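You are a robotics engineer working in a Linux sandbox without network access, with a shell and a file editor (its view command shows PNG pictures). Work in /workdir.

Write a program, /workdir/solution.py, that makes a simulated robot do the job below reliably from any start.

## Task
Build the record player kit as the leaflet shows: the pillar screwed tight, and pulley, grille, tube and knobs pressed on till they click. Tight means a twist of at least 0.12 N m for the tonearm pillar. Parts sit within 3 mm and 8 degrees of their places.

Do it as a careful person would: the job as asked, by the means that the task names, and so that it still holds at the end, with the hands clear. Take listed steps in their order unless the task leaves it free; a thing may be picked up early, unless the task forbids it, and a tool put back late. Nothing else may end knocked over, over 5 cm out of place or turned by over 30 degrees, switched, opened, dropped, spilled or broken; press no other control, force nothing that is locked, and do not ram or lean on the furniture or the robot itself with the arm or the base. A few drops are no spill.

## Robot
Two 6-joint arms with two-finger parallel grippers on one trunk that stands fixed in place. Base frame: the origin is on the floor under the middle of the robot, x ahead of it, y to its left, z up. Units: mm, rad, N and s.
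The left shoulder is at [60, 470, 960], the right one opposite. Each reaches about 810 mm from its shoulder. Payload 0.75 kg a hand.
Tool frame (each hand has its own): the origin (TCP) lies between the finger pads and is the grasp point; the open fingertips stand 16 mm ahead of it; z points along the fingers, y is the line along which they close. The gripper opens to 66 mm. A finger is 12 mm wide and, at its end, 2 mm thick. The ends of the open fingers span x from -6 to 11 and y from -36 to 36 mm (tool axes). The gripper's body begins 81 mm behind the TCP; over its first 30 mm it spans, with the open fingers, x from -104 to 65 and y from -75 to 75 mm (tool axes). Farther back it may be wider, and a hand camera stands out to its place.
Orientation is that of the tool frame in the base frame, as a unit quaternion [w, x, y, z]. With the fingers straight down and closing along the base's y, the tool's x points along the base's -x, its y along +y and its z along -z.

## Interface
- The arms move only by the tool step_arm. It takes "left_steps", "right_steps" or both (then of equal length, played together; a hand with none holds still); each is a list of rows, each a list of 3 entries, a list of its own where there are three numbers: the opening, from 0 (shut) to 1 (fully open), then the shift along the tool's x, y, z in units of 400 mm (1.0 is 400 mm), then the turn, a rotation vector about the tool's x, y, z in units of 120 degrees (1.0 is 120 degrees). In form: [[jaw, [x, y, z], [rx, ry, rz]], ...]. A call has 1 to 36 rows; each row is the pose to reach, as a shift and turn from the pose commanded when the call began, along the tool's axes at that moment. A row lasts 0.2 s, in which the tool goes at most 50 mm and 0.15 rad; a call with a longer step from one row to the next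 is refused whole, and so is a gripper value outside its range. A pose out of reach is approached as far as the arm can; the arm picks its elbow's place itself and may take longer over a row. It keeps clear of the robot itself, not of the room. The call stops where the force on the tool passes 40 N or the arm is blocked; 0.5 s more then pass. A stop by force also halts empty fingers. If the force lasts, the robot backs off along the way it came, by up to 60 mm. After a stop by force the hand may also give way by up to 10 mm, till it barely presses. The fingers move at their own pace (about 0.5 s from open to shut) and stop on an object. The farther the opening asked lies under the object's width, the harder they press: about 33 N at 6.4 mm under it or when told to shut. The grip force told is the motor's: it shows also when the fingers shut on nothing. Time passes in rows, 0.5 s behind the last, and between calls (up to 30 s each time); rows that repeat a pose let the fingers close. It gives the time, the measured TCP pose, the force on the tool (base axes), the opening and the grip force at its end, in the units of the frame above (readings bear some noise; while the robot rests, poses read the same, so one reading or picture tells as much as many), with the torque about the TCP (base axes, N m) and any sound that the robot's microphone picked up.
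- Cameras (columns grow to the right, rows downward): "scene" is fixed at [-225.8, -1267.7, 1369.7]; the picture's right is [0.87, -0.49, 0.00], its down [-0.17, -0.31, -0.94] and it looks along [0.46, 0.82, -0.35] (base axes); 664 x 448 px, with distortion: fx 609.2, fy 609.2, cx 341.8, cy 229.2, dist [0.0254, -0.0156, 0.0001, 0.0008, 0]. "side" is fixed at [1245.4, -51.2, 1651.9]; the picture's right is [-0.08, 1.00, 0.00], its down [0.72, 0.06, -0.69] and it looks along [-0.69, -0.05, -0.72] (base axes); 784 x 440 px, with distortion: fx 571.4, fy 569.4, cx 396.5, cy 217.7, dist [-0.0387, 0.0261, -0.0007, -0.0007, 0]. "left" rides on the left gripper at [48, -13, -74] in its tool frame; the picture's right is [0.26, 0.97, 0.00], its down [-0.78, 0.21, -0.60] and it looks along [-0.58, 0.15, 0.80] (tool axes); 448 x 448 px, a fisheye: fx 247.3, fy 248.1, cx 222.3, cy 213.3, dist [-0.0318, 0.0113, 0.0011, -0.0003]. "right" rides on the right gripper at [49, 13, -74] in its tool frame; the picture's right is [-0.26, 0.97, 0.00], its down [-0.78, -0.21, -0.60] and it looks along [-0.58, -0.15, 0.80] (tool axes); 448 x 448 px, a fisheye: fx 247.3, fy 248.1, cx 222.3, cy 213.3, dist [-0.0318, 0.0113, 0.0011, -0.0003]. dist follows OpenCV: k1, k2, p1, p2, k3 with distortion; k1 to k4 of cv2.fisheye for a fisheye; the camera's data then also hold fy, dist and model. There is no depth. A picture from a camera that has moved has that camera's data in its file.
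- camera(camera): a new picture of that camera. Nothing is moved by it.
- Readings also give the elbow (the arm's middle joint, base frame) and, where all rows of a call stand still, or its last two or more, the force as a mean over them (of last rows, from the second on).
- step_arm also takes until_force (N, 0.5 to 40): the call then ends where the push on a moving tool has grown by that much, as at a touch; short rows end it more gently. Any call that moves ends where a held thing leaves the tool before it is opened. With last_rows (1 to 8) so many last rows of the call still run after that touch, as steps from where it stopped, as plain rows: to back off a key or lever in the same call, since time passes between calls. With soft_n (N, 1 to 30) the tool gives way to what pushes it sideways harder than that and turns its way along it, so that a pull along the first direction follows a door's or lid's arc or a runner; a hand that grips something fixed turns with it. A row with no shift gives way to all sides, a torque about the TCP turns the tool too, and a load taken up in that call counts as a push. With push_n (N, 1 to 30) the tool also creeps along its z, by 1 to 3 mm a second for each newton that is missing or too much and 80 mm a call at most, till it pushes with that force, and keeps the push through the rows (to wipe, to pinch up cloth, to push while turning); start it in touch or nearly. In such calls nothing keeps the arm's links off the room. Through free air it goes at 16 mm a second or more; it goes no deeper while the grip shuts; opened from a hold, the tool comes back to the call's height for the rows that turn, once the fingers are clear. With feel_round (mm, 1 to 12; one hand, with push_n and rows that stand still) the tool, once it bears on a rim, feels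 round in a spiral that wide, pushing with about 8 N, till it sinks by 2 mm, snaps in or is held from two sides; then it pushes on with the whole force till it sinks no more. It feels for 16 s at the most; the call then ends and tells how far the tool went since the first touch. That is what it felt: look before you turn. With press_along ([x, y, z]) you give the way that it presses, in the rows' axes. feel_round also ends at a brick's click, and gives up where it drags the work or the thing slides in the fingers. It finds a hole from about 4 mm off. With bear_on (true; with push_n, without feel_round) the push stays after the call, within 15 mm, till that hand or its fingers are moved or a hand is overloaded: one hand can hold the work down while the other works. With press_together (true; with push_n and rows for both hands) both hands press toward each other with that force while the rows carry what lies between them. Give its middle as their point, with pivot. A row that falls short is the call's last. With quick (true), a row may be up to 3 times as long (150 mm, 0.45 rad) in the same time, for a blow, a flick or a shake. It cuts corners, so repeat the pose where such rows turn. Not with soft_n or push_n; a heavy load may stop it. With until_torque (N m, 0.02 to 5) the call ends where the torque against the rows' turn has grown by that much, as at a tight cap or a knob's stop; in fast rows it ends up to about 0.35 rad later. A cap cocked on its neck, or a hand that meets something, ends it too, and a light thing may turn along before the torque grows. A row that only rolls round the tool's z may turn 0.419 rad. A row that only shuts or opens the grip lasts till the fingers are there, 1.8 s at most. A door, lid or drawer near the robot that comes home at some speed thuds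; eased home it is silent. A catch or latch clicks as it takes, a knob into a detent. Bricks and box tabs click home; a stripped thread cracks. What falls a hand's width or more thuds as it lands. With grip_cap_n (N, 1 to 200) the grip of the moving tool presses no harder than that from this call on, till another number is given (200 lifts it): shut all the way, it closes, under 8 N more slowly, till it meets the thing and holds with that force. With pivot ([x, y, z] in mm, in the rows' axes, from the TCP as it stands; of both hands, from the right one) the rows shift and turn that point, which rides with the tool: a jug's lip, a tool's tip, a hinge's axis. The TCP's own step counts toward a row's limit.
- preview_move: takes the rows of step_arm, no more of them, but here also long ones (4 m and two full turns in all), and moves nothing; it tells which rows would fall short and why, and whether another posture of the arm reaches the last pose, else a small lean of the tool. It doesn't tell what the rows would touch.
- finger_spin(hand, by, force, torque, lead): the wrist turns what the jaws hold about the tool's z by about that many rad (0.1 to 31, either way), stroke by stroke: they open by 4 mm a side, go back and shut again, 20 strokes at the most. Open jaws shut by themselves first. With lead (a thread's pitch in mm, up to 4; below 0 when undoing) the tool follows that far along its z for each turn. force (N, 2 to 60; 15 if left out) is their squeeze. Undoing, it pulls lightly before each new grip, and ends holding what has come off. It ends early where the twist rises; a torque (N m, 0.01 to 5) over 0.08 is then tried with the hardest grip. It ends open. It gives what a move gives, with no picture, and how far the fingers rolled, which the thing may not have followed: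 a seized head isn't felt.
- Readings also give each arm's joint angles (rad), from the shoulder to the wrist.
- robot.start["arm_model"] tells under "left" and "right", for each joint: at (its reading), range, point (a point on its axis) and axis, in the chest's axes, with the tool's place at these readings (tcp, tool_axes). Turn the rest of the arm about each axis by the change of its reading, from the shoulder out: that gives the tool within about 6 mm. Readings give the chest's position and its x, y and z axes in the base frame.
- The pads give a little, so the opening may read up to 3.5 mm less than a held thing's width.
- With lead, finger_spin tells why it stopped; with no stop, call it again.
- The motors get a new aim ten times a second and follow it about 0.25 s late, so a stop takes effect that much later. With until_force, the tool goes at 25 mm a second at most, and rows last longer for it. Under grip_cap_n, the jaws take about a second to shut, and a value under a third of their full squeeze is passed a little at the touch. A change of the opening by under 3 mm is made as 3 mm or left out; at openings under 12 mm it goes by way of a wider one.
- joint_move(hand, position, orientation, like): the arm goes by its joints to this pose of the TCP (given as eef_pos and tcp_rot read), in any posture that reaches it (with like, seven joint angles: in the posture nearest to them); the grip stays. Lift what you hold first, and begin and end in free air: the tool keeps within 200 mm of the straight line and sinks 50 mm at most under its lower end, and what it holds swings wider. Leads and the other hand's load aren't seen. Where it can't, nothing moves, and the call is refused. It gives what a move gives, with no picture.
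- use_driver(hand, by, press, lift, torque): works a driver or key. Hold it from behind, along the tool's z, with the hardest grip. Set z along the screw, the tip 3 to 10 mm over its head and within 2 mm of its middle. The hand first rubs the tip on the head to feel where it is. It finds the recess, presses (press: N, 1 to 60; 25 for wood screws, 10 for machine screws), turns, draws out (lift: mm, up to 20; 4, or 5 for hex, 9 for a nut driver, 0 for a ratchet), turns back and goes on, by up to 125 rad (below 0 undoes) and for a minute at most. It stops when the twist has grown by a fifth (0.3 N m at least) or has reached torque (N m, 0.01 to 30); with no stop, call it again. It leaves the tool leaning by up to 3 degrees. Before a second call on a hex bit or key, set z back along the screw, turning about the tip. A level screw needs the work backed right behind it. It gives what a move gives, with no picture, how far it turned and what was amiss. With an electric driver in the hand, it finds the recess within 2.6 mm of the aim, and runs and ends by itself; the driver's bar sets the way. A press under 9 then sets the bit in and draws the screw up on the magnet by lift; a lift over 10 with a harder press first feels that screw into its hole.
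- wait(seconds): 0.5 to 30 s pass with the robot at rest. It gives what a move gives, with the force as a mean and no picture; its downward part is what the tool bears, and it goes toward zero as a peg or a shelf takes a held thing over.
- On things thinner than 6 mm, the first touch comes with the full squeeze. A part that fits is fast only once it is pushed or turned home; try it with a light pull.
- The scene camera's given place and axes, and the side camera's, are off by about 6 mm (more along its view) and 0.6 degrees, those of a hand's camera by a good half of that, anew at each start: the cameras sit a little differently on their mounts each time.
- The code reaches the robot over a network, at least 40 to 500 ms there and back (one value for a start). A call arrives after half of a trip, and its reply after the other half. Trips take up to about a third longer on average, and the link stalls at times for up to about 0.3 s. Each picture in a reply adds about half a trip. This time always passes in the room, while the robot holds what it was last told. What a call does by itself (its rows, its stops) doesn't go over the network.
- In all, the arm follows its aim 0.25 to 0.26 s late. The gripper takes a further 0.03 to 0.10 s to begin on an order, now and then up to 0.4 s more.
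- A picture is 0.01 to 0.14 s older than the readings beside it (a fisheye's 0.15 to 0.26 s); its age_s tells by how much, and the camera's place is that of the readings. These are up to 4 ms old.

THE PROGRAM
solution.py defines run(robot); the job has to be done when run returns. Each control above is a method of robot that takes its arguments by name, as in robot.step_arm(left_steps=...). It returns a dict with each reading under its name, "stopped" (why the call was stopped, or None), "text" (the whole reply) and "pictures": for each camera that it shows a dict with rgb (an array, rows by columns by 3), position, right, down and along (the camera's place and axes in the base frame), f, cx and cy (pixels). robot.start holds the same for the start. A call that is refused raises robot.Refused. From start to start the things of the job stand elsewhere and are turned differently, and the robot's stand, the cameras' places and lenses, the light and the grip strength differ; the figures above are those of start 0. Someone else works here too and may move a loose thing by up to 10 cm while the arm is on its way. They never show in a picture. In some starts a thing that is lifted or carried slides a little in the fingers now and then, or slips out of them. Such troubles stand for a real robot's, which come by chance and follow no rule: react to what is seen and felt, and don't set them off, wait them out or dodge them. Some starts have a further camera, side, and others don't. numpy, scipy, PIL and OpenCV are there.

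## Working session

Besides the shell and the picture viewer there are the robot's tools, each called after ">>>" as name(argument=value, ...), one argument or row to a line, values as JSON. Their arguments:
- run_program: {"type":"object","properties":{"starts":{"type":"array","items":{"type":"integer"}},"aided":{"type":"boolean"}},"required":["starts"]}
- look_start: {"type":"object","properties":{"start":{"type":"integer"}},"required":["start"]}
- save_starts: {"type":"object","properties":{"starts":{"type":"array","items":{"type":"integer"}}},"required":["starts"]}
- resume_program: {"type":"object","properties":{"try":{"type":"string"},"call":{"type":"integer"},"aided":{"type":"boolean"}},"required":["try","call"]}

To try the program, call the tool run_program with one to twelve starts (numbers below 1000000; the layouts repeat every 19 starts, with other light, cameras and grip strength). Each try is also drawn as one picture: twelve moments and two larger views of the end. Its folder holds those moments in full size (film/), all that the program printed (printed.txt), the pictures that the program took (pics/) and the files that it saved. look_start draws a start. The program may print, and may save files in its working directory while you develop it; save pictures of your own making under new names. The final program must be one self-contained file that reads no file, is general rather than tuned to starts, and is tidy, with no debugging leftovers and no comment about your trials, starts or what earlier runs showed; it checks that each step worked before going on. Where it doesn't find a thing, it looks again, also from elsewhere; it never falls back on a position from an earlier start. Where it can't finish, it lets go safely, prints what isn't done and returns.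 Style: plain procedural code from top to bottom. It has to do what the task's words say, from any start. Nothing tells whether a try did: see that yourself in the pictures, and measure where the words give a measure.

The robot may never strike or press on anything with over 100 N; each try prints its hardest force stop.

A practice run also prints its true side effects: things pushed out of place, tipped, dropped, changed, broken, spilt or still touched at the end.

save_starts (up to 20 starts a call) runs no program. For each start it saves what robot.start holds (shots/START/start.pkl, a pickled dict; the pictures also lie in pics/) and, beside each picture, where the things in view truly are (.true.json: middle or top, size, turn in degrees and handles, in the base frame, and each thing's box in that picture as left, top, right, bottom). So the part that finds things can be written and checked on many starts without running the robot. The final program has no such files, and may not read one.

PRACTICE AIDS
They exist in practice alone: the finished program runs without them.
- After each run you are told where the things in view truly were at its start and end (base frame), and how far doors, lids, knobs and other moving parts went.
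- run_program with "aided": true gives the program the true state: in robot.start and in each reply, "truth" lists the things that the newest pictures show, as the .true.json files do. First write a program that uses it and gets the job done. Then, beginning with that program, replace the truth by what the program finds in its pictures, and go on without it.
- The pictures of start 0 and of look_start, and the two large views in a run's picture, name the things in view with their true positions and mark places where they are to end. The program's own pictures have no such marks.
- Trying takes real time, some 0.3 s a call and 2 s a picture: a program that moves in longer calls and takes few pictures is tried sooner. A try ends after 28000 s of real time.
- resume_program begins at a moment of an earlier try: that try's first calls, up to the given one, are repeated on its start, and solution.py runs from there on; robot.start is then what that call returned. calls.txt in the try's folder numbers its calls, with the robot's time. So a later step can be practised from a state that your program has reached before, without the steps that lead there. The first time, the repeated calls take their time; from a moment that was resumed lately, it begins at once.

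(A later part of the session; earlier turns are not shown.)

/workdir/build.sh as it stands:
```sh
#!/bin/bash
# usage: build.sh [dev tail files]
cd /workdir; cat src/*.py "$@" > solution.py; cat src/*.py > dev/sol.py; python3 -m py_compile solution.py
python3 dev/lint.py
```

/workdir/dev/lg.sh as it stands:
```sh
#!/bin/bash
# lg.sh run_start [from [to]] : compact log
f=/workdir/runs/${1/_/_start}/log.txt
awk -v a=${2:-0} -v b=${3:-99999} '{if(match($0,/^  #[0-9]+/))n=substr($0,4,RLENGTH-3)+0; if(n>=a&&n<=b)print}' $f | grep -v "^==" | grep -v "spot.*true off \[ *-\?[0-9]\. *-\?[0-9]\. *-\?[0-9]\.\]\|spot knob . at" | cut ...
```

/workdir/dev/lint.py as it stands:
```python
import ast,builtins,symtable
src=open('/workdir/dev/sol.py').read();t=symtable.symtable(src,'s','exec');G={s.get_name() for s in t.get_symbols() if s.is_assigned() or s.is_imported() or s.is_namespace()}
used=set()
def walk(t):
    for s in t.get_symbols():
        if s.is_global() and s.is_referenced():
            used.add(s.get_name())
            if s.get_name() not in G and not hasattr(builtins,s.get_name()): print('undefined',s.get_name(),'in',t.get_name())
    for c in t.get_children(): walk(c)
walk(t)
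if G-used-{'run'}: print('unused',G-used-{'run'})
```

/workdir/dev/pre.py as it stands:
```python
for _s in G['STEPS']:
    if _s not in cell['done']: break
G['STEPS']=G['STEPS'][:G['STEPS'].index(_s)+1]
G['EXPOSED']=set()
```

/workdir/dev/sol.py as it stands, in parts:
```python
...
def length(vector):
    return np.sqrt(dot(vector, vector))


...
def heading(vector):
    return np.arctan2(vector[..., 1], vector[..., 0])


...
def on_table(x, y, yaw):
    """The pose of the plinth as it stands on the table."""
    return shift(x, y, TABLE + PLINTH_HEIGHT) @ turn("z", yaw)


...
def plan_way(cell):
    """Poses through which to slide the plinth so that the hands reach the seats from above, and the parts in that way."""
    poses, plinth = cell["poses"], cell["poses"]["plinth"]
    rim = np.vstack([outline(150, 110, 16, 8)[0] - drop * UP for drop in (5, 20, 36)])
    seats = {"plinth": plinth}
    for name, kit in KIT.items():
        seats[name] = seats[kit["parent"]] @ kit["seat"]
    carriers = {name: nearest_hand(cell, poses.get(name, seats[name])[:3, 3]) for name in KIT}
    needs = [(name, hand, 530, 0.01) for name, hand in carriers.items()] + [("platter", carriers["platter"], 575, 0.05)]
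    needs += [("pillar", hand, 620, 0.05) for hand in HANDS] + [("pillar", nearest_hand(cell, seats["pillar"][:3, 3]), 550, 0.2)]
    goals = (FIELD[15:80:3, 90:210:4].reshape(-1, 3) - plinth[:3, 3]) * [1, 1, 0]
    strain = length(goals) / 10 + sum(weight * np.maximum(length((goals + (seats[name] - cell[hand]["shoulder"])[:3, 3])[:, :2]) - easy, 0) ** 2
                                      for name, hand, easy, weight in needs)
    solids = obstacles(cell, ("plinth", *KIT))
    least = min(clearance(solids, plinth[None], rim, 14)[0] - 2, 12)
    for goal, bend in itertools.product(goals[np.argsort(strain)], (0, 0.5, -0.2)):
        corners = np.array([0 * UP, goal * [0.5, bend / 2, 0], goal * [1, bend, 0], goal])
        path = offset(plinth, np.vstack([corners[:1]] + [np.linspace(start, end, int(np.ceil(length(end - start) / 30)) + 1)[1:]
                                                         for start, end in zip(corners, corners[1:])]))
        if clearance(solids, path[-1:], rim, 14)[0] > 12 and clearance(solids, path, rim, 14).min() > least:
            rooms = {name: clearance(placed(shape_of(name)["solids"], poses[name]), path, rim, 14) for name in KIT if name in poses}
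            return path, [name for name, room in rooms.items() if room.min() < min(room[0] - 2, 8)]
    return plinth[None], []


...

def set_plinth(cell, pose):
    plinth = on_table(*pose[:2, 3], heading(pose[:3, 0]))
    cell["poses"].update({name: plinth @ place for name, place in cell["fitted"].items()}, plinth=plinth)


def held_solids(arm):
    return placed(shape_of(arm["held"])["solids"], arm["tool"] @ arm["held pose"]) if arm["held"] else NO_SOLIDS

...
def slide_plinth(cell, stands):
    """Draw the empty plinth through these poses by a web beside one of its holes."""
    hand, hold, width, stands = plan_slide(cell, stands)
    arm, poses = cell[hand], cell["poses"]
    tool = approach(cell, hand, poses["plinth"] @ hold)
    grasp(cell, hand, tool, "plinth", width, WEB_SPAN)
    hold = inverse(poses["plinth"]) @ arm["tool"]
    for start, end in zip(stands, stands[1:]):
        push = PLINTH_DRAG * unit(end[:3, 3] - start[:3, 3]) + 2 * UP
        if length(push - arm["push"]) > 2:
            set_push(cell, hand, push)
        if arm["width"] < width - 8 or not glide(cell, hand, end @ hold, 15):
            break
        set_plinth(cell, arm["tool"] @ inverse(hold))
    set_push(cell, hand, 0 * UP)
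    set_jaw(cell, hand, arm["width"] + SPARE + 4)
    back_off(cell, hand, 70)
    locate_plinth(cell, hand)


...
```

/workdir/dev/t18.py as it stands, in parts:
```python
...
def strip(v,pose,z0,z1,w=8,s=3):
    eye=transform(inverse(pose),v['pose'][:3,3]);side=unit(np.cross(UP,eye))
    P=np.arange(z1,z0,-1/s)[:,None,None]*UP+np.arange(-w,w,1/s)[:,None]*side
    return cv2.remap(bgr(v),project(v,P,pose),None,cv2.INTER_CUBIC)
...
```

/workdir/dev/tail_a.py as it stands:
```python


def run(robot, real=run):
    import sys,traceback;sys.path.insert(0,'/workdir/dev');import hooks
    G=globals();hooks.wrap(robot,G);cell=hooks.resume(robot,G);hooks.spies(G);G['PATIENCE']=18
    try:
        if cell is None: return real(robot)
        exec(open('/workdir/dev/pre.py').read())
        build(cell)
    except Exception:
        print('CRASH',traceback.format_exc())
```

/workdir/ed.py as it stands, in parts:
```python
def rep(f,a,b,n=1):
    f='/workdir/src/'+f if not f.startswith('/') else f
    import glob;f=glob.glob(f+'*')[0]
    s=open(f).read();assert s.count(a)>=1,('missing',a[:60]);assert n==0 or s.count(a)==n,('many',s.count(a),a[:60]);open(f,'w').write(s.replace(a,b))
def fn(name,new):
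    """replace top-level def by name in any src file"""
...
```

```bash
cd /workdir; cp -r src src_046; python3 - <<'E'
from ed import *
fn('set_plinth','''def set_plinth(cell, pose):
    """Note where the plinth stands. Moved far, it is drawn near again, unless it bears the loose tonearm."""
    plinth = on_table(*pose[:2, 3], heading(pose[:3, 0]))
    if length((plinth - cell["poses"]["plinth"])[:3, 3]) > 30 and "tonearm" not in cell["fitted"]:
        cell["done"].discard("plinth")
    cell["poses"].update({name: plinth @ place for name, place in cell["fitted"].items()}, plinth=plinth)
''')
rep('60','''path, rim, 14) for name in KIT if name in poses}''','''path, rim, 14)
                     for name in KIT if name in poses and name not in cell["fitted"]}''')
rep('70','''"""Draw the empty plinth through these poses by a web beside one of its holes."""''','''"""Draw the plinth through these poses by a web beside one of its empty holes."""''')
E
grep -n "set_plinth" src/*; grep -n "def obstacles" -A14 src/45_finding.py; grep "^==" runs/046_start9504/log.txt | head -8;  grep "^==" runs/046_start9512/log.txt | head -8; cat src/25_kit.py
```

```text
src/70_handling.py:20:def set_plinth(cell, pose):
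src/70_handling.py:44:        set_plinth(cell, seen)
src/70_handling.py:87:        set_plinth(cell, arm["tool"] @ inverse(hold))
src/70_handling.py:404:    set_plinth(cell, cell["poses"]["plinth"])
src/70_handling.py:442:            set_plinth(cell, plinth)
22:def obstacles(cell, without=()):
23-    """The solids of all things whose poses are known."""
24-    return np.concatenate([NO_SOLIDS] + [placed(shape_of(name)["solids"], pose)
25-                                         for name, pose in cell["poses"].items() if name not in without])
26-
27-
28-def near(solids, place, distance):
29-    return solids[gaps(solids, place[None])[:, 0] < distance]
30-
31-
32-def middle(name, pose):
33-    hull = shape_of(name)["hull"]
34-    return transform(pose, (hull.min(0) + hull.max(0)) / 2)
35-
36-
== survey: call 2, clock 4, cpu 1, real 3
== plinth: call 171, clock 293, cpu 79, real 532
== plinth: call 198, clock 331, cpu 81, real 578
== plinth: call 213, clock 356, cpu 82, real 603
== plinth: call 241, clock 392, cpu 83, real 642
== plinth: call 250, clock 401, cpu 84, real 651
== plinth: call 276, clock 432, cpu 85, real 687
== plinth: call 299, clock 458, cpu 86, real 722
== survey: call 2, clock 4, cpu 1, real 3
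== plinth: call 182, clock 314, cpu 103, real 625
== plinth: call 209, clock 360, cpu 106, real 684
== motor: call 240, clock 395, cpu 107, real 726
== motor: call 245, clock 401, cpu 107, real 732
== motor: call 256, clock 414, cpu 109, real 746
== motor: call 295, clock 460, cpu 110, real 798
== motor: call 304, clock 472, cpu 110, real 810


# ---------------------------------------------------------------- the kit

TABLE, TRAY_HEIGHT, PLINTH_HEIGHT = 740.0, 6.0, 40.0
TRAYS = ("left tray", "right tray")
FLIP, ALONG_Y, ACROSS = turn("x", np.pi), turn("x", -np.pi / 2), turn("z", np.pi / 2)
HOLES = {"motor": (13.4, -105, -36), "bush": (9.4, -55, 0), "pillar": (4.3, 55, 62),
         "speaker": (13.5, 112, 72), "tube": (7.4, 112, 5)}    # radius and place in the plinth's top
POST, REST_SLOT, KNOB_SHAFTS = shift(-92, -17.3, 0), shift(55, -28, 0), (shift(117, -40, 0), shift(117, -84, 0))
LEAFLET_PAGE = turn("y", -1.045) @ shift(153, 0, 0)


def tray(rings, *others):
    """A tray with its holders. A ring is given by its place, radius and height."""
    return join(block(GREY, 150, 125, -TRAY_HEIGHT, 0, corner=12), *others,
                *[rod(GREY, radius, 0, height, shift(x, y, 0)) for x, y, radius, height in rings],
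                *[bore(GREY, radius - 4, x, y, height) for x, y, radius, height in rings])


def ring(finish, radius, inner, height, bevel):
    return join(rod(finish, radius, 0, height, bevel=bevel), bore(finish, inner, 0, 0, height), bore(finish, inner, 0, 0, 0, FLIP))


SHAPES = {
    "plinth": join(
        plain(block(SKY, 150, 110, 8 - PLINTH_HEIGHT, 0, corner=16)), patch(SKY, 149, 109, 15.5, HERE),
        mark(SKY, 7.4, 5.4, 0, REST_SLOT, -1), *[bore(SKY, *hole, 0) for hole in HOLES.values()],
        plain(rod(METAL, 6, 0, 12, POST)), plain(rod(METAL, 2.5, 12, 24, POST)),
        *[plain(rod(METAL, radius, 0, top, shaft)) for shaft in KNOB_SHAFTS for radius, top in ((6.6, 3), (3, 14))]),
    "left tray": tray([(-110, 85, 13, 19), (-110, 0, 8.7, 21), (-110, -85, 17, 21)], plain(rod(GREY, 20, 0, 14, shift(50, 0, 0)))),
    "right tray": tray([(114, 30, 8.2, 13), (114, -30, 11, 11), (114, -93, 17.4, 15)],
                       *[block(GREY, 11, 2, 0, 16, shift(39, y, 0)) for y in (-39, -21)],
                       *[plain(block(GREY, 8, 2, 0, 13, shift(39, y, 0))) for y in (21, 39)],
                       *[plain(block(GREY, 5, 2.5, 0, 18, shift(-41, y, 0))) for y in (87, 103)],
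                       plain(rod(GREY, 10, 0, 10, shift(52, 95, 0)))),
    "leaflet": join(plain(block(PAPER, 160, 214, -80, 0, LEAFLET_PAGE)), patch(PAPER, 153, 211, 0, LEAFLET_PAGE)),
    "robot": join(block(DARK, 170, 600, 750, 835)),
    "hand": join(block(DARK, 40, 50, -75, -25), block(DARK, 45, 95, -122, -55), rod(DARK, 65, -260, -100),
                 block(DARK, 112, 46, -160, -60, shift(-25, 0, 0))),
    "under the tonearm": join(block(DARK, 18, 72, -90, 0, shift(0, -86, 0))),
    "motor": join(rod(BLUE, 15, 0, 9, bevel=1), rod(METAL, 11.9, -19.6, 0), rod(METAL, 1.8, 9, 21.4)),
    "bush": join(ring(BRASS, 14, 4.7, 9, 0.6), rod(BRASS, 7.9, -18, 0), bore(BRASS, 4.7, 0, 0, 18, FLIP)),
    "idler": ring(RED, 15, 3.2, 11, 1),
    "pulley": ring(BRASS, 7, 2.6, 14, 1),
    "hub": join(rod(CREAM, 25, 0, 16, bevel=0.5), rod(METAL, 3.4, -20, 0), rod(METAL, 3.4, 16, 38), rod(METAL, 2, 38, 40)),
    "platter": join(rod(DARK, 84.5, 0, 10), bore(DARK, 15.6, 36, 0, 10), bore(DARK, 15.6, -36, 0, 10), bore(DARK, 4.8, 0, 0, 10)),
    "adapter": ring(YELLOW, 19, 4.1, 11, 1.6),
    "rest": join(block(DARK, 9, 7, 0, 47), block(DARK, 6, 4, -14, 0),
                 *[block(DARK, 2.2, 7, 47, 56, shift(x, 0, 0)) for x in (-6.8, 6.8)]),
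    "pillar": join(rod(METAL, 11.5, 0, 43, bevel=1), rod(METAL, 2.5, -11.5, 0), rod(METAL, 2, 43, 58)),
    "tonearm": join(
        rod(DARK, 11, -8, 8), bore(DARK, 3.5, 0, 0, 8), rod(METAL, 3.8, -121, -11, ALONG_Y),
        rod(DARK, 7, 15, 18, ALONG_Y), rod(METAL, 3.7, 11, 44, ALONG_Y),
        block(DARK, 10.6, 14.5, -3, 3, shift(0, -135.5, 0), 3), mark(DARK, 6.5, 9.3, 0, shift(0, -136, 3), -1)),
    "counterweight": ring(STEEL, 12, 4.5, 18, 1.5),
    "cartridge": join(block(RED, 9, 11.8, 0, 10), block(RED, 6, 9, -11, 0), plain(rod(METAL, 0.6, -14, -11))),
    "tube": join(rod(DARK, 11, 0, 12), rod(DARK, 5.9, -10, 0), rod(METAL, 6.5, 12, 38), rod(GLASS, 10, 12, 55)),
    "speaker": join(rod(DARK, 21, 0, 9, bevel=1.2), rod(METAL, 12, -14, 0)),
    "grille": join(rod(CREAM, 25, 0, 14, bevel=0.5), bore(CREAM, 22, 0, 0, 0, FLIP)),
    "knob": join(rod(ORANGE, 11, 0, 16), bore(ORANGE, 4, 0, 0, 0, FLIP)),
}


def part(parent, seat, depth, grips, tilts, spins=None, click=False, reversible=False):
    """A part slides down its own z by depth into its seat on its parent. A grip is a frame whose y the
    fingers close along, and a width. On a level floor the part rests at one of its tilts and, unless it
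    is round, at one of its spins. These angles are degrees."""
    grips = [(shift(0, 0, frame) if np.isscalar(frame) else frame, width) for frame, width in grips]
    return {"parent": parent, "seat": seat, "depth": depth, "grips": grips, "tilts": np.radians(tilts),
            "spins": np.radians(spins or [0]), "round": spins is None, "click": click, "reversible": reversible}


def in_hole(name):
    return shift(*HOLES[name][1:], 0)


KIT = {    # in the order of the leaflet
    "motor": part("plinth", in_hole("motor"), 20, [(4.5, 30), (-9, 24)], (0, 81)),
    "bush": part("plinth", in_hole("bush"), 18, [(4.5, 28), (-9, 16)], (0, 71, 180)),
    "pulley": part("motor", shift(0, 0, 10), 11.5, [(7, 14)], (0, 90), click=True),
    "idler": part("plinth", POST @ shift(0, 0, 12), 12, [(5.5, 30)], (0, 90), reversible=True),
    "hub": part("bush", shift(0, 0, 9), 20, [(8, 50), (28, 7), (-11, 7)], (0, 44, 90, 134)),
    "platter": part("hub", shift(0, 0, 16), 24, [(shift(0, 0, 5) @ ACROSS, 43)], (0,), (0, 36, 72, 108, 144)),
    "adapter": part("platter", shift(0, 0, 10), 14, [(5.5, 38)], (0, 90), reversible=True),
    "rest": part("plinth", REST_SLOT, 14, [(34, 14), (shift(0, 0, 40) @ ACROSS, 18)], (0, 90), (0, 90)),
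    "pillar": part("plinth", in_hole("pillar"), 11.5, [(33, 23), (22, 23)], (0, 90)),
    "tonearm": part("pillar", shift(0, 0, 51), 15, [(turn("z", angle), 22) for angle in np.radians([90, -90, 60, -60, 120, -120])]
                    + [(shift(0, -35, 0) @ turn("z", angle), 8) for angle in np.radians([90, -90])], (0,), (0,)),
    "counterweight": part("tonearm", ALONG_Y @ shift(0, 0, 18), 26, [(9, 24)], (0, 90), reversible=True),
    "cartridge": part("tonearm", shift(0, -136, 3), 11, [(shift(0, 0, 5) @ ACROSS, 18), (5, 24)], (0, 74, 180), (0, 90)),
    "tube": part("plinth", in_hole("tube"), 10, [(7, 22), (28, 20)], (0, 91), click=True),
    "speaker": part("plinth", in_hole("speaker"), 14, [(4.5, 42), (-7, 24)], (0, 57, 180)),
    "grille": part("speaker", shift(0, 0, 1), 8, [(7, 50)], (0, 90, 180), click=True),
    "knob 1": part("plinth", KNOB_SHAFTS[0] @ shift(0, 0, 3), 11, [(8, 22)], (0, 90, 180), click=True),
    "knob 2": part("plinth", KNOB_SHAFTS[1] @ shift(0, 0, 3), 11, [(8, 22)], (0, 90, 180), click=True),
}
SEARCH_ORDER = ("platter", "adapter", "idler", "motor", "bush", "knob 1", "knob 2", "cartridge", "hub", "grille",
                "tonearm", "rest", "pulley", "speaker", "tube", "pillar", "counterweight")    # the most distinct first


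# ---------------------------------------------------------------- the gripper

FINGER = np.array([    # sections of a finger: z, least and most x, inner and outer y from the pad
    [15.9, -1.7, 8.5, 0.0, 2.5],
    [0.0, -6.3, 11.5, 0.0, 9.5],
    [-38.0, -20.0, 19.0, 4.0, 28.0],
    [-53.0, -26.0, 27.0, 6.0, 33.0],
    [-75.0, -25.0, 25.0, 0.0, 40.0]])


def finger_sections(heights, width):
    """The corners of both fingers at these tool heights: finger, height, corner, xyz."""
    low, high, inner, outer = (np.interp(-heights, -FINGER[:, 0], column) for column in FINGER.T[1:])
    corners = np.array([(x, y + width / 2, heights) for x, y in ((low, inner), (high, inner), (high, outer), (low, outer))])
    return corners.transpose(2, 0, 1) * np.array([[1, 1, 1], [1, -1, 1]])[:, None, None]


def hand_points(width):
    """Points all over the hand, the denser the nearer they are to the fingertips."""
    corners = finger_sections(np.array([15.9, 11, 5, -2, -10, -19, -29, -40, -53, -65]), width)
    rail = itertools.product((-25, 25), range(-75, 76, 15), (-75, -102))
    housing = [(x, y, z) for y in range(-26, 27, 13)
               for x, z in ((-45, -98), (-64, -98), (-82, -98), (-100, -98), (-109, -110), (-117, -122), (46, -72), (66, -72), (66, -95))]
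    wrist = itertools.product((-35, 35), (-35, 35), (-150, -230))
    return np.vstack([corners.reshape(-1, 3), (corners + np.roll(corners, 1, 2)).reshape(-1, 3) / 2, [*rail, *housing, *wrist]])


def fingertip_shape():
    """The outline that the tips of the open fingers show to their own camera."""
    lines = np.array([[(-1.7, 33, 15.9), (-8, 34.5, -5), (-1, 0, 0)], [(-1.7, 33, 15.9), (8, 33, 15.9), (0, 0, 1)],
                      [(8.4, 35, 15.9), (12.3, 45, -5), (0, 1, 0)]])
    edges = [records(EDGE, HERE, np.linspace(start, end, 10)[1:-1], unit(end - start), out, -UP, UP, True, DARK)
             for start, end, out in np.vstack([lines, lines * [1, -1, 1]])]
    return {"solids": NO_SOLIDS, "edges": np.concatenate(edges)}
```

```bash
cd /workdir; ./build.sh dev/tail_a.py
```

```text
(no output)
```

>>> resume_program(
  try="046_start9512",
  call=240,
  aided=true,
)

```text
start 9512: the program ran to its end; ended at 464 s after 57 calls; force stops 0; side effects: none; picture: runs/047_start9512/film.png
truly, at the start (base frame, mm): player plinth middle [550.0, 20.0, 772.0], turned -90.0 degrees; brass bearing bush middle [464.0, 416.0, 759.0], turned 160.0 degrees; small motor middle [449.0, 243.0, 767.0], turned -84.0 degrees; rubber idler wheel middle [515.0, -383.0, 751.0], turned -90.0 degrees; drive hub middle [436.0, 360.0, 770.0], turned 154.0 degrees; turntable platter middle [599.0, 344.0, 765.0], turned 6.0 degrees; singles adapter middle [454.0, -393.0, 751.0], turned 19.0 degrees; forked arm rest middle [590.0, -260.0, 782.0], turned -90.0 degrees; tonearm middle [547.0, -195.0, 764.0], turned -90.0 degrees; counterweight middle [671.0, -173.0, 758.0], turned -147.0 degrees; pickup cartridge middle [625.0, -240.0, 758.0], turned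 169.0 degrees; small speaker middle [665.0, -383.0, 758.0], turned -90.0 degrees; motor pulley middle [515.0, -320.0, 753.0], turned -90.0 degrees; tonearm pillar middle [595.0, -149.0, 751.0], turned 80.0 degrees; speaker grille middle [590.0, -383.0, 753.0], turned -90.0 degrees; amplifier tube middle [563.0, -307.0, 757.0], turned 56.0 degrees
truly, at the end (base frame, mm): player plinth middle [403.0, 8.0, 772.0], turned -90.0 degrees; brass bearing bush middle [464.0, 416.0, 759.0], turned 160.0 degrees; small motor middle [367.0, 113.0, 781.0], turned -14.0 degrees; rubber idler wheel middle [515.0, -383.0, 751.0], turned -90.0 degrees; drive hub middle [436.0, 360.0, 770.0], turned 154.0 degrees; turntable platter middle [599.0, 344.0, 765.0], turned 6.0 degrees; singles adapter middle [454.0, -393.0, 751.0], turned 19.0 degrees; forked arm rest middle [590.0, -260.0, 782.0], turned -90.0 degrees; tonearm middle [547.0, -195.0, 764.0], turned -90.0 degrees; counterweight middle [671.0, -173.0, 758.0], turned -147.0 degrees; pickup cartridge middle [625.0, -240.0, 758.0], turned 169.0 degrees; small speaker middle [665.0, -383.0, 758.0], turned -90.0 degrees; motor pulley middle [515.0, -320.0, 753.0], turned -90.0 degrees; tonearm pillar middle [595.0, -149.0, 751.0], turned 80.0 degrees; speaker grille middle [590.0, -383.0, 753.0], turned -90.0 degrees; amplifier tube middle [563.0, -307.0, 757.0], turned 56.0 degrees
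```

>>> resume_program(
  try="046_start9512",
  call=209,
  aided=true,
)

```text
start 9512: the program ran to its end; ended at 360 s after 0 calls; force stops 0; side effects: none; picture: runs/048_start9512/film.png
truly, at the start (base frame, mm): player plinth middle [550.0, 20.0, 772.0], turned -90.0 degrees; brass bearing bush middle [464.0, 416.0, 759.0], turned 160.0 degrees; small motor middle [449.0, 243.0, 767.0], turned -84.0 degrees; rubber idler wheel middle [515.0, -383.0, 751.0], turned -90.0 degrees; drive hub middle [436.0, 360.0, 770.0], turned 154.0 degrees; turntable platter middle [599.0, 344.0, 765.0], turned 6.0 degrees; singles adapter middle [454.0, -393.0, 751.0], turned 19.0 degrees; forked arm rest middle [590.0, -260.0, 782.0], turned -90.0 degrees; tonearm middle [547.0, -195.0, 764.0], turned -90.0 degrees; counterweight middle [671.0, -173.0, 758.0], turned -147.0 degrees; pickup cartridge middle [625.0, -240.0, 758.0], turned 169.0 degrees; small speaker middle [665.0, -383.0, 758.0], turned -90.0 degrees; motor pulley middle [515.0, -320.0, 753.0], turned -90.0 degrees; tonearm pillar middle [595.0, -149.0, 751.0], turned 80.0 degrees; speaker grille middle [590.0, -383.0, 753.0], turned -90.0 degrees; amplifier tube middle [563.0, -307.0, 757.0], turned 56.0 degrees
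truly, at the end (base frame, mm): player plinth middle [324.0, 18.0, 772.0], turned -91.0 degrees; brass bearing bush middle [464.0, 416.0, 759.0], turned 160.0 degrees; small motor middle [449.0, 243.0, 767.0], turned -84.0 degrees; rubber idler wheel middle [515.0, -383.0, 751.0], turned -90.0 degrees; drive hub middle [436.0, 360.0, 770.0], turned 154.0 degrees; turntable platter middle [599.0, 344.0, 765.0], turned 6.0 degrees; singles adapter middle [454.0, -393.0, 751.0], turned 19.0 degrees; forked arm rest middle [590.0, -260.0, 782.0], turned -90.0 degrees; tonearm middle [547.0, -195.0, 764.0], turned -90.0 degrees; counterweight middle [671.0, -173.0, 758.0], turned -147.0 degrees; pickup cartridge middle [625.0, -240.0, 758.0], turned 169.0 degrees; small speaker middle [665.0, -383.0, 758.0], turned -90.0 degrees; motor pulley middle [515.0, -320.0, 753.0], turned -90.0 degrees; tonearm pillar middle [595.0, -149.0, 751.0], turned 80.0 degrees; speaker grille middle [590.0, -383.0, 753.0], turned -90.0 degrees; amplifier tube middle [563.0, -307.0, 757.0], turned 56.0 degrees
```

```bash
cd /workdir; dev/lg.sh 047_9512 | cut -c1-500; dev/lg.sh 048_9512 | cut -c1-500
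```

```text
resume /workdir/runs/046_start9512/ck240.pkl 240 0.1; 
#250 pick motor left w30/30 pitch 0 lean 1 cost 0.0 at [296 264 761] t1 off [-5 2 0] t0; #263 grasp seen 0.33 miss [0.1 1.1 -0 ] width 28.5; #264 put seat lean 0; #268 held 0.32 moved [-0.3 0.2 0.4] w 28.5 tilt 1/0; #272 held 0.27 moved [-0.2 -0.1 0.3] w 28.5 tilt 0/0; entry [0.2 -0.3 -5.4] [-0.9, 0.7, 2.6]; left [0.3 -0.2 4 ] [-3.0, 3.0, 7.2]; 
#297 inspect motor 0.36 at [-104.6 -35.7 0.5] err [0.6 -0.4 0.3] TRUE [-105 -36 1] tilt 0; 
resume /workdir/runs/046_start9512/ck209.pkl 209 0.3; 
```

```bash
cd /workdir; cat > dev/pre.py <<'E'
_s=open('/workdir/dev/upto').read().strip()
if _s=='first':
    for _s in G['STEPS']:
        if _s not in cell['done']: break
if _s!='end':
    G['STEPS']=G['STEPS'][:G['STEPS'].index(_s)+1]
    G['EXPOSED']=set()
E
echo motor > dev/upto
```

```text
(no output)
```

>>> resume_program(
  try="046_start9512",
  call=209,
  aided=true,
)

```text
start 9512: the program ran to its end; ended at 518 s after 131 calls; force stops 0; side effects: none; picture: runs/049_start9512/film.png
truly, at the start (base frame, mm): player plinth middle [550.0, 20.0, 772.0], turned -90.0 degrees; brass bearing bush middle [464.0, 416.0, 759.0], turned 160.0 degrees; small motor middle [449.0, 243.0, 767.0], turned -84.0 degrees; rubber idler wheel middle [515.0, -383.0, 751.0], turned -90.0 degrees; drive hub middle [436.0, 360.0, 770.0], turned 154.0 degrees; turntable platter middle [599.0, 344.0, 765.0], turned 6.0 degrees; singles adapter middle [454.0, -393.0, 751.0], turned 19.0 degrees; forked arm rest middle [590.0, -260.0, 782.0], turned -90.0 degrees; tonearm middle [547.0, -195.0, 764.0], turned -90.0 degrees; counterweight middle [671.0, -173.0, 758.0], turned -147.0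 degrees; pickup cartridge middle [625.0, -240.0, 758.0], turned 169.0 degrees; small speaker middle [665.0, -383.0, 758.0], turned -90.0 degrees; motor pulley middle [515.0, -320.0, 753.0], turned -90.0 degrees; tonearm pillar middle [595.0, -149.0, 751.0], turned 80.0 degrees; speaker grille middle [590.0, -383.0, 753.0], turned -90.0 degrees; amplifier tube middle [563.0, -307.0, 757.0], turned 56.0 degrees
truly, at the end (base frame, mm): player plinth middle [286.0, -9.0, 772.0], turned -91.0 degrees; brass bearing bush middle [464.0, 416.0, 759.0], turned 160.0 degrees; small motor middle [251.0, 96.0, 781.0], turned -4.0 degrees; rubber idler wheel middle [515.0, -383.0, 751.0], turned -90.0 degrees; drive hub middle [436.0, 360.0, 770.0], turned 154.0 degrees; turntable platter middle [599.0, 344.0, 765.0], turned 6.0 degrees; singles adapter middle [454.0, -393.0, 751.0], turned 19.0 degrees; forked arm rest middle [590.0, -260.0, 782.0], turned -90.0 degrees; tonearm middle [547.0, -195.0, 764.0], turned -90.0 degrees; counterweight middle [671.0, -173.0, 758.0], turned -147.0 degrees; pickup cartridge middle [625.0, -240.0, 758.0], turned 169.0 degrees; small speaker middle [665.0, -383.0, 758.0], turned -90.0 degrees; motor pulley middle [515.0, -320.0, 753.0], turned -90.0 degrees; tonearm pillar middle [595.0, -149.0, 751.0], turned 80.0 degrees; speaker grille middle [590.0, -383.0, 753.0], turned -90.0 degrees; amplifier tube middle [563.0, -307.0, 757.0], turned 56.0 degrees
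```

```bash
cd /workdir; dev/lg.sh 049_9512 | cut -c1-500
```

```text
resume /workdir/runs/048_start9512/ck209.pkl 209 0.0; 
#209 pick motor left w30/30 pitch 0 lean 1 cost 2.4 at [454 240 767] t1; #221 grasp seen 0.33 miss [0.5 0.6 0.2] width 28.3; #222 put seat lean 0; 
Setback: the plinth is not where it was; #229 held 0.38 moved [-1 0.3 -0.2] w 28.3 tilt 1/1; #239 put_aside ok; #241 track_plinth NONE; 
#245 locate_plinth [407.2 5.2] yaw -90.2; 
#254 candidates motor [0.3]; #267 examine motor 0.34; 
#267 slide left web [-77 -19] lean 0 [407.2 5.2] -> [296 0] (goal [296 0]); #278 grasp seen 0.73 miss [-0.5 -0.1 0.1] width 45.1; 
#291 locate_plinth [290.5 -11.4] yaw -91.0; 
#291 pick motor left w30/30 pitch 0 lean 0 cost 0.0 at [297 263 761] t0 off [-5 2 0] t0; #305 grasp seen 0.34 miss [-0.5 0.2 -0.2] width 28.3; #306 put seat lean 0; #310 held 0.34 moved [-0.1 0.4 0.9] w 28.3 tilt 0/0; #314 held 0.33 moved [0.3 -0.1 0.3] w 28.3 tilt 0/0; entry [-0.1 0 -5.7] [0.4, -0.1, 1.5]; left [0.3 -0.4 3.6] [0.7, 2.5, 9.7]; 
#340 inspect motor 0.34 at [-104.6 -36 0.5] err [0.4 -0.4 0.2] TRUE [-104.4 -36.8 1 ] tilt 0; 
```

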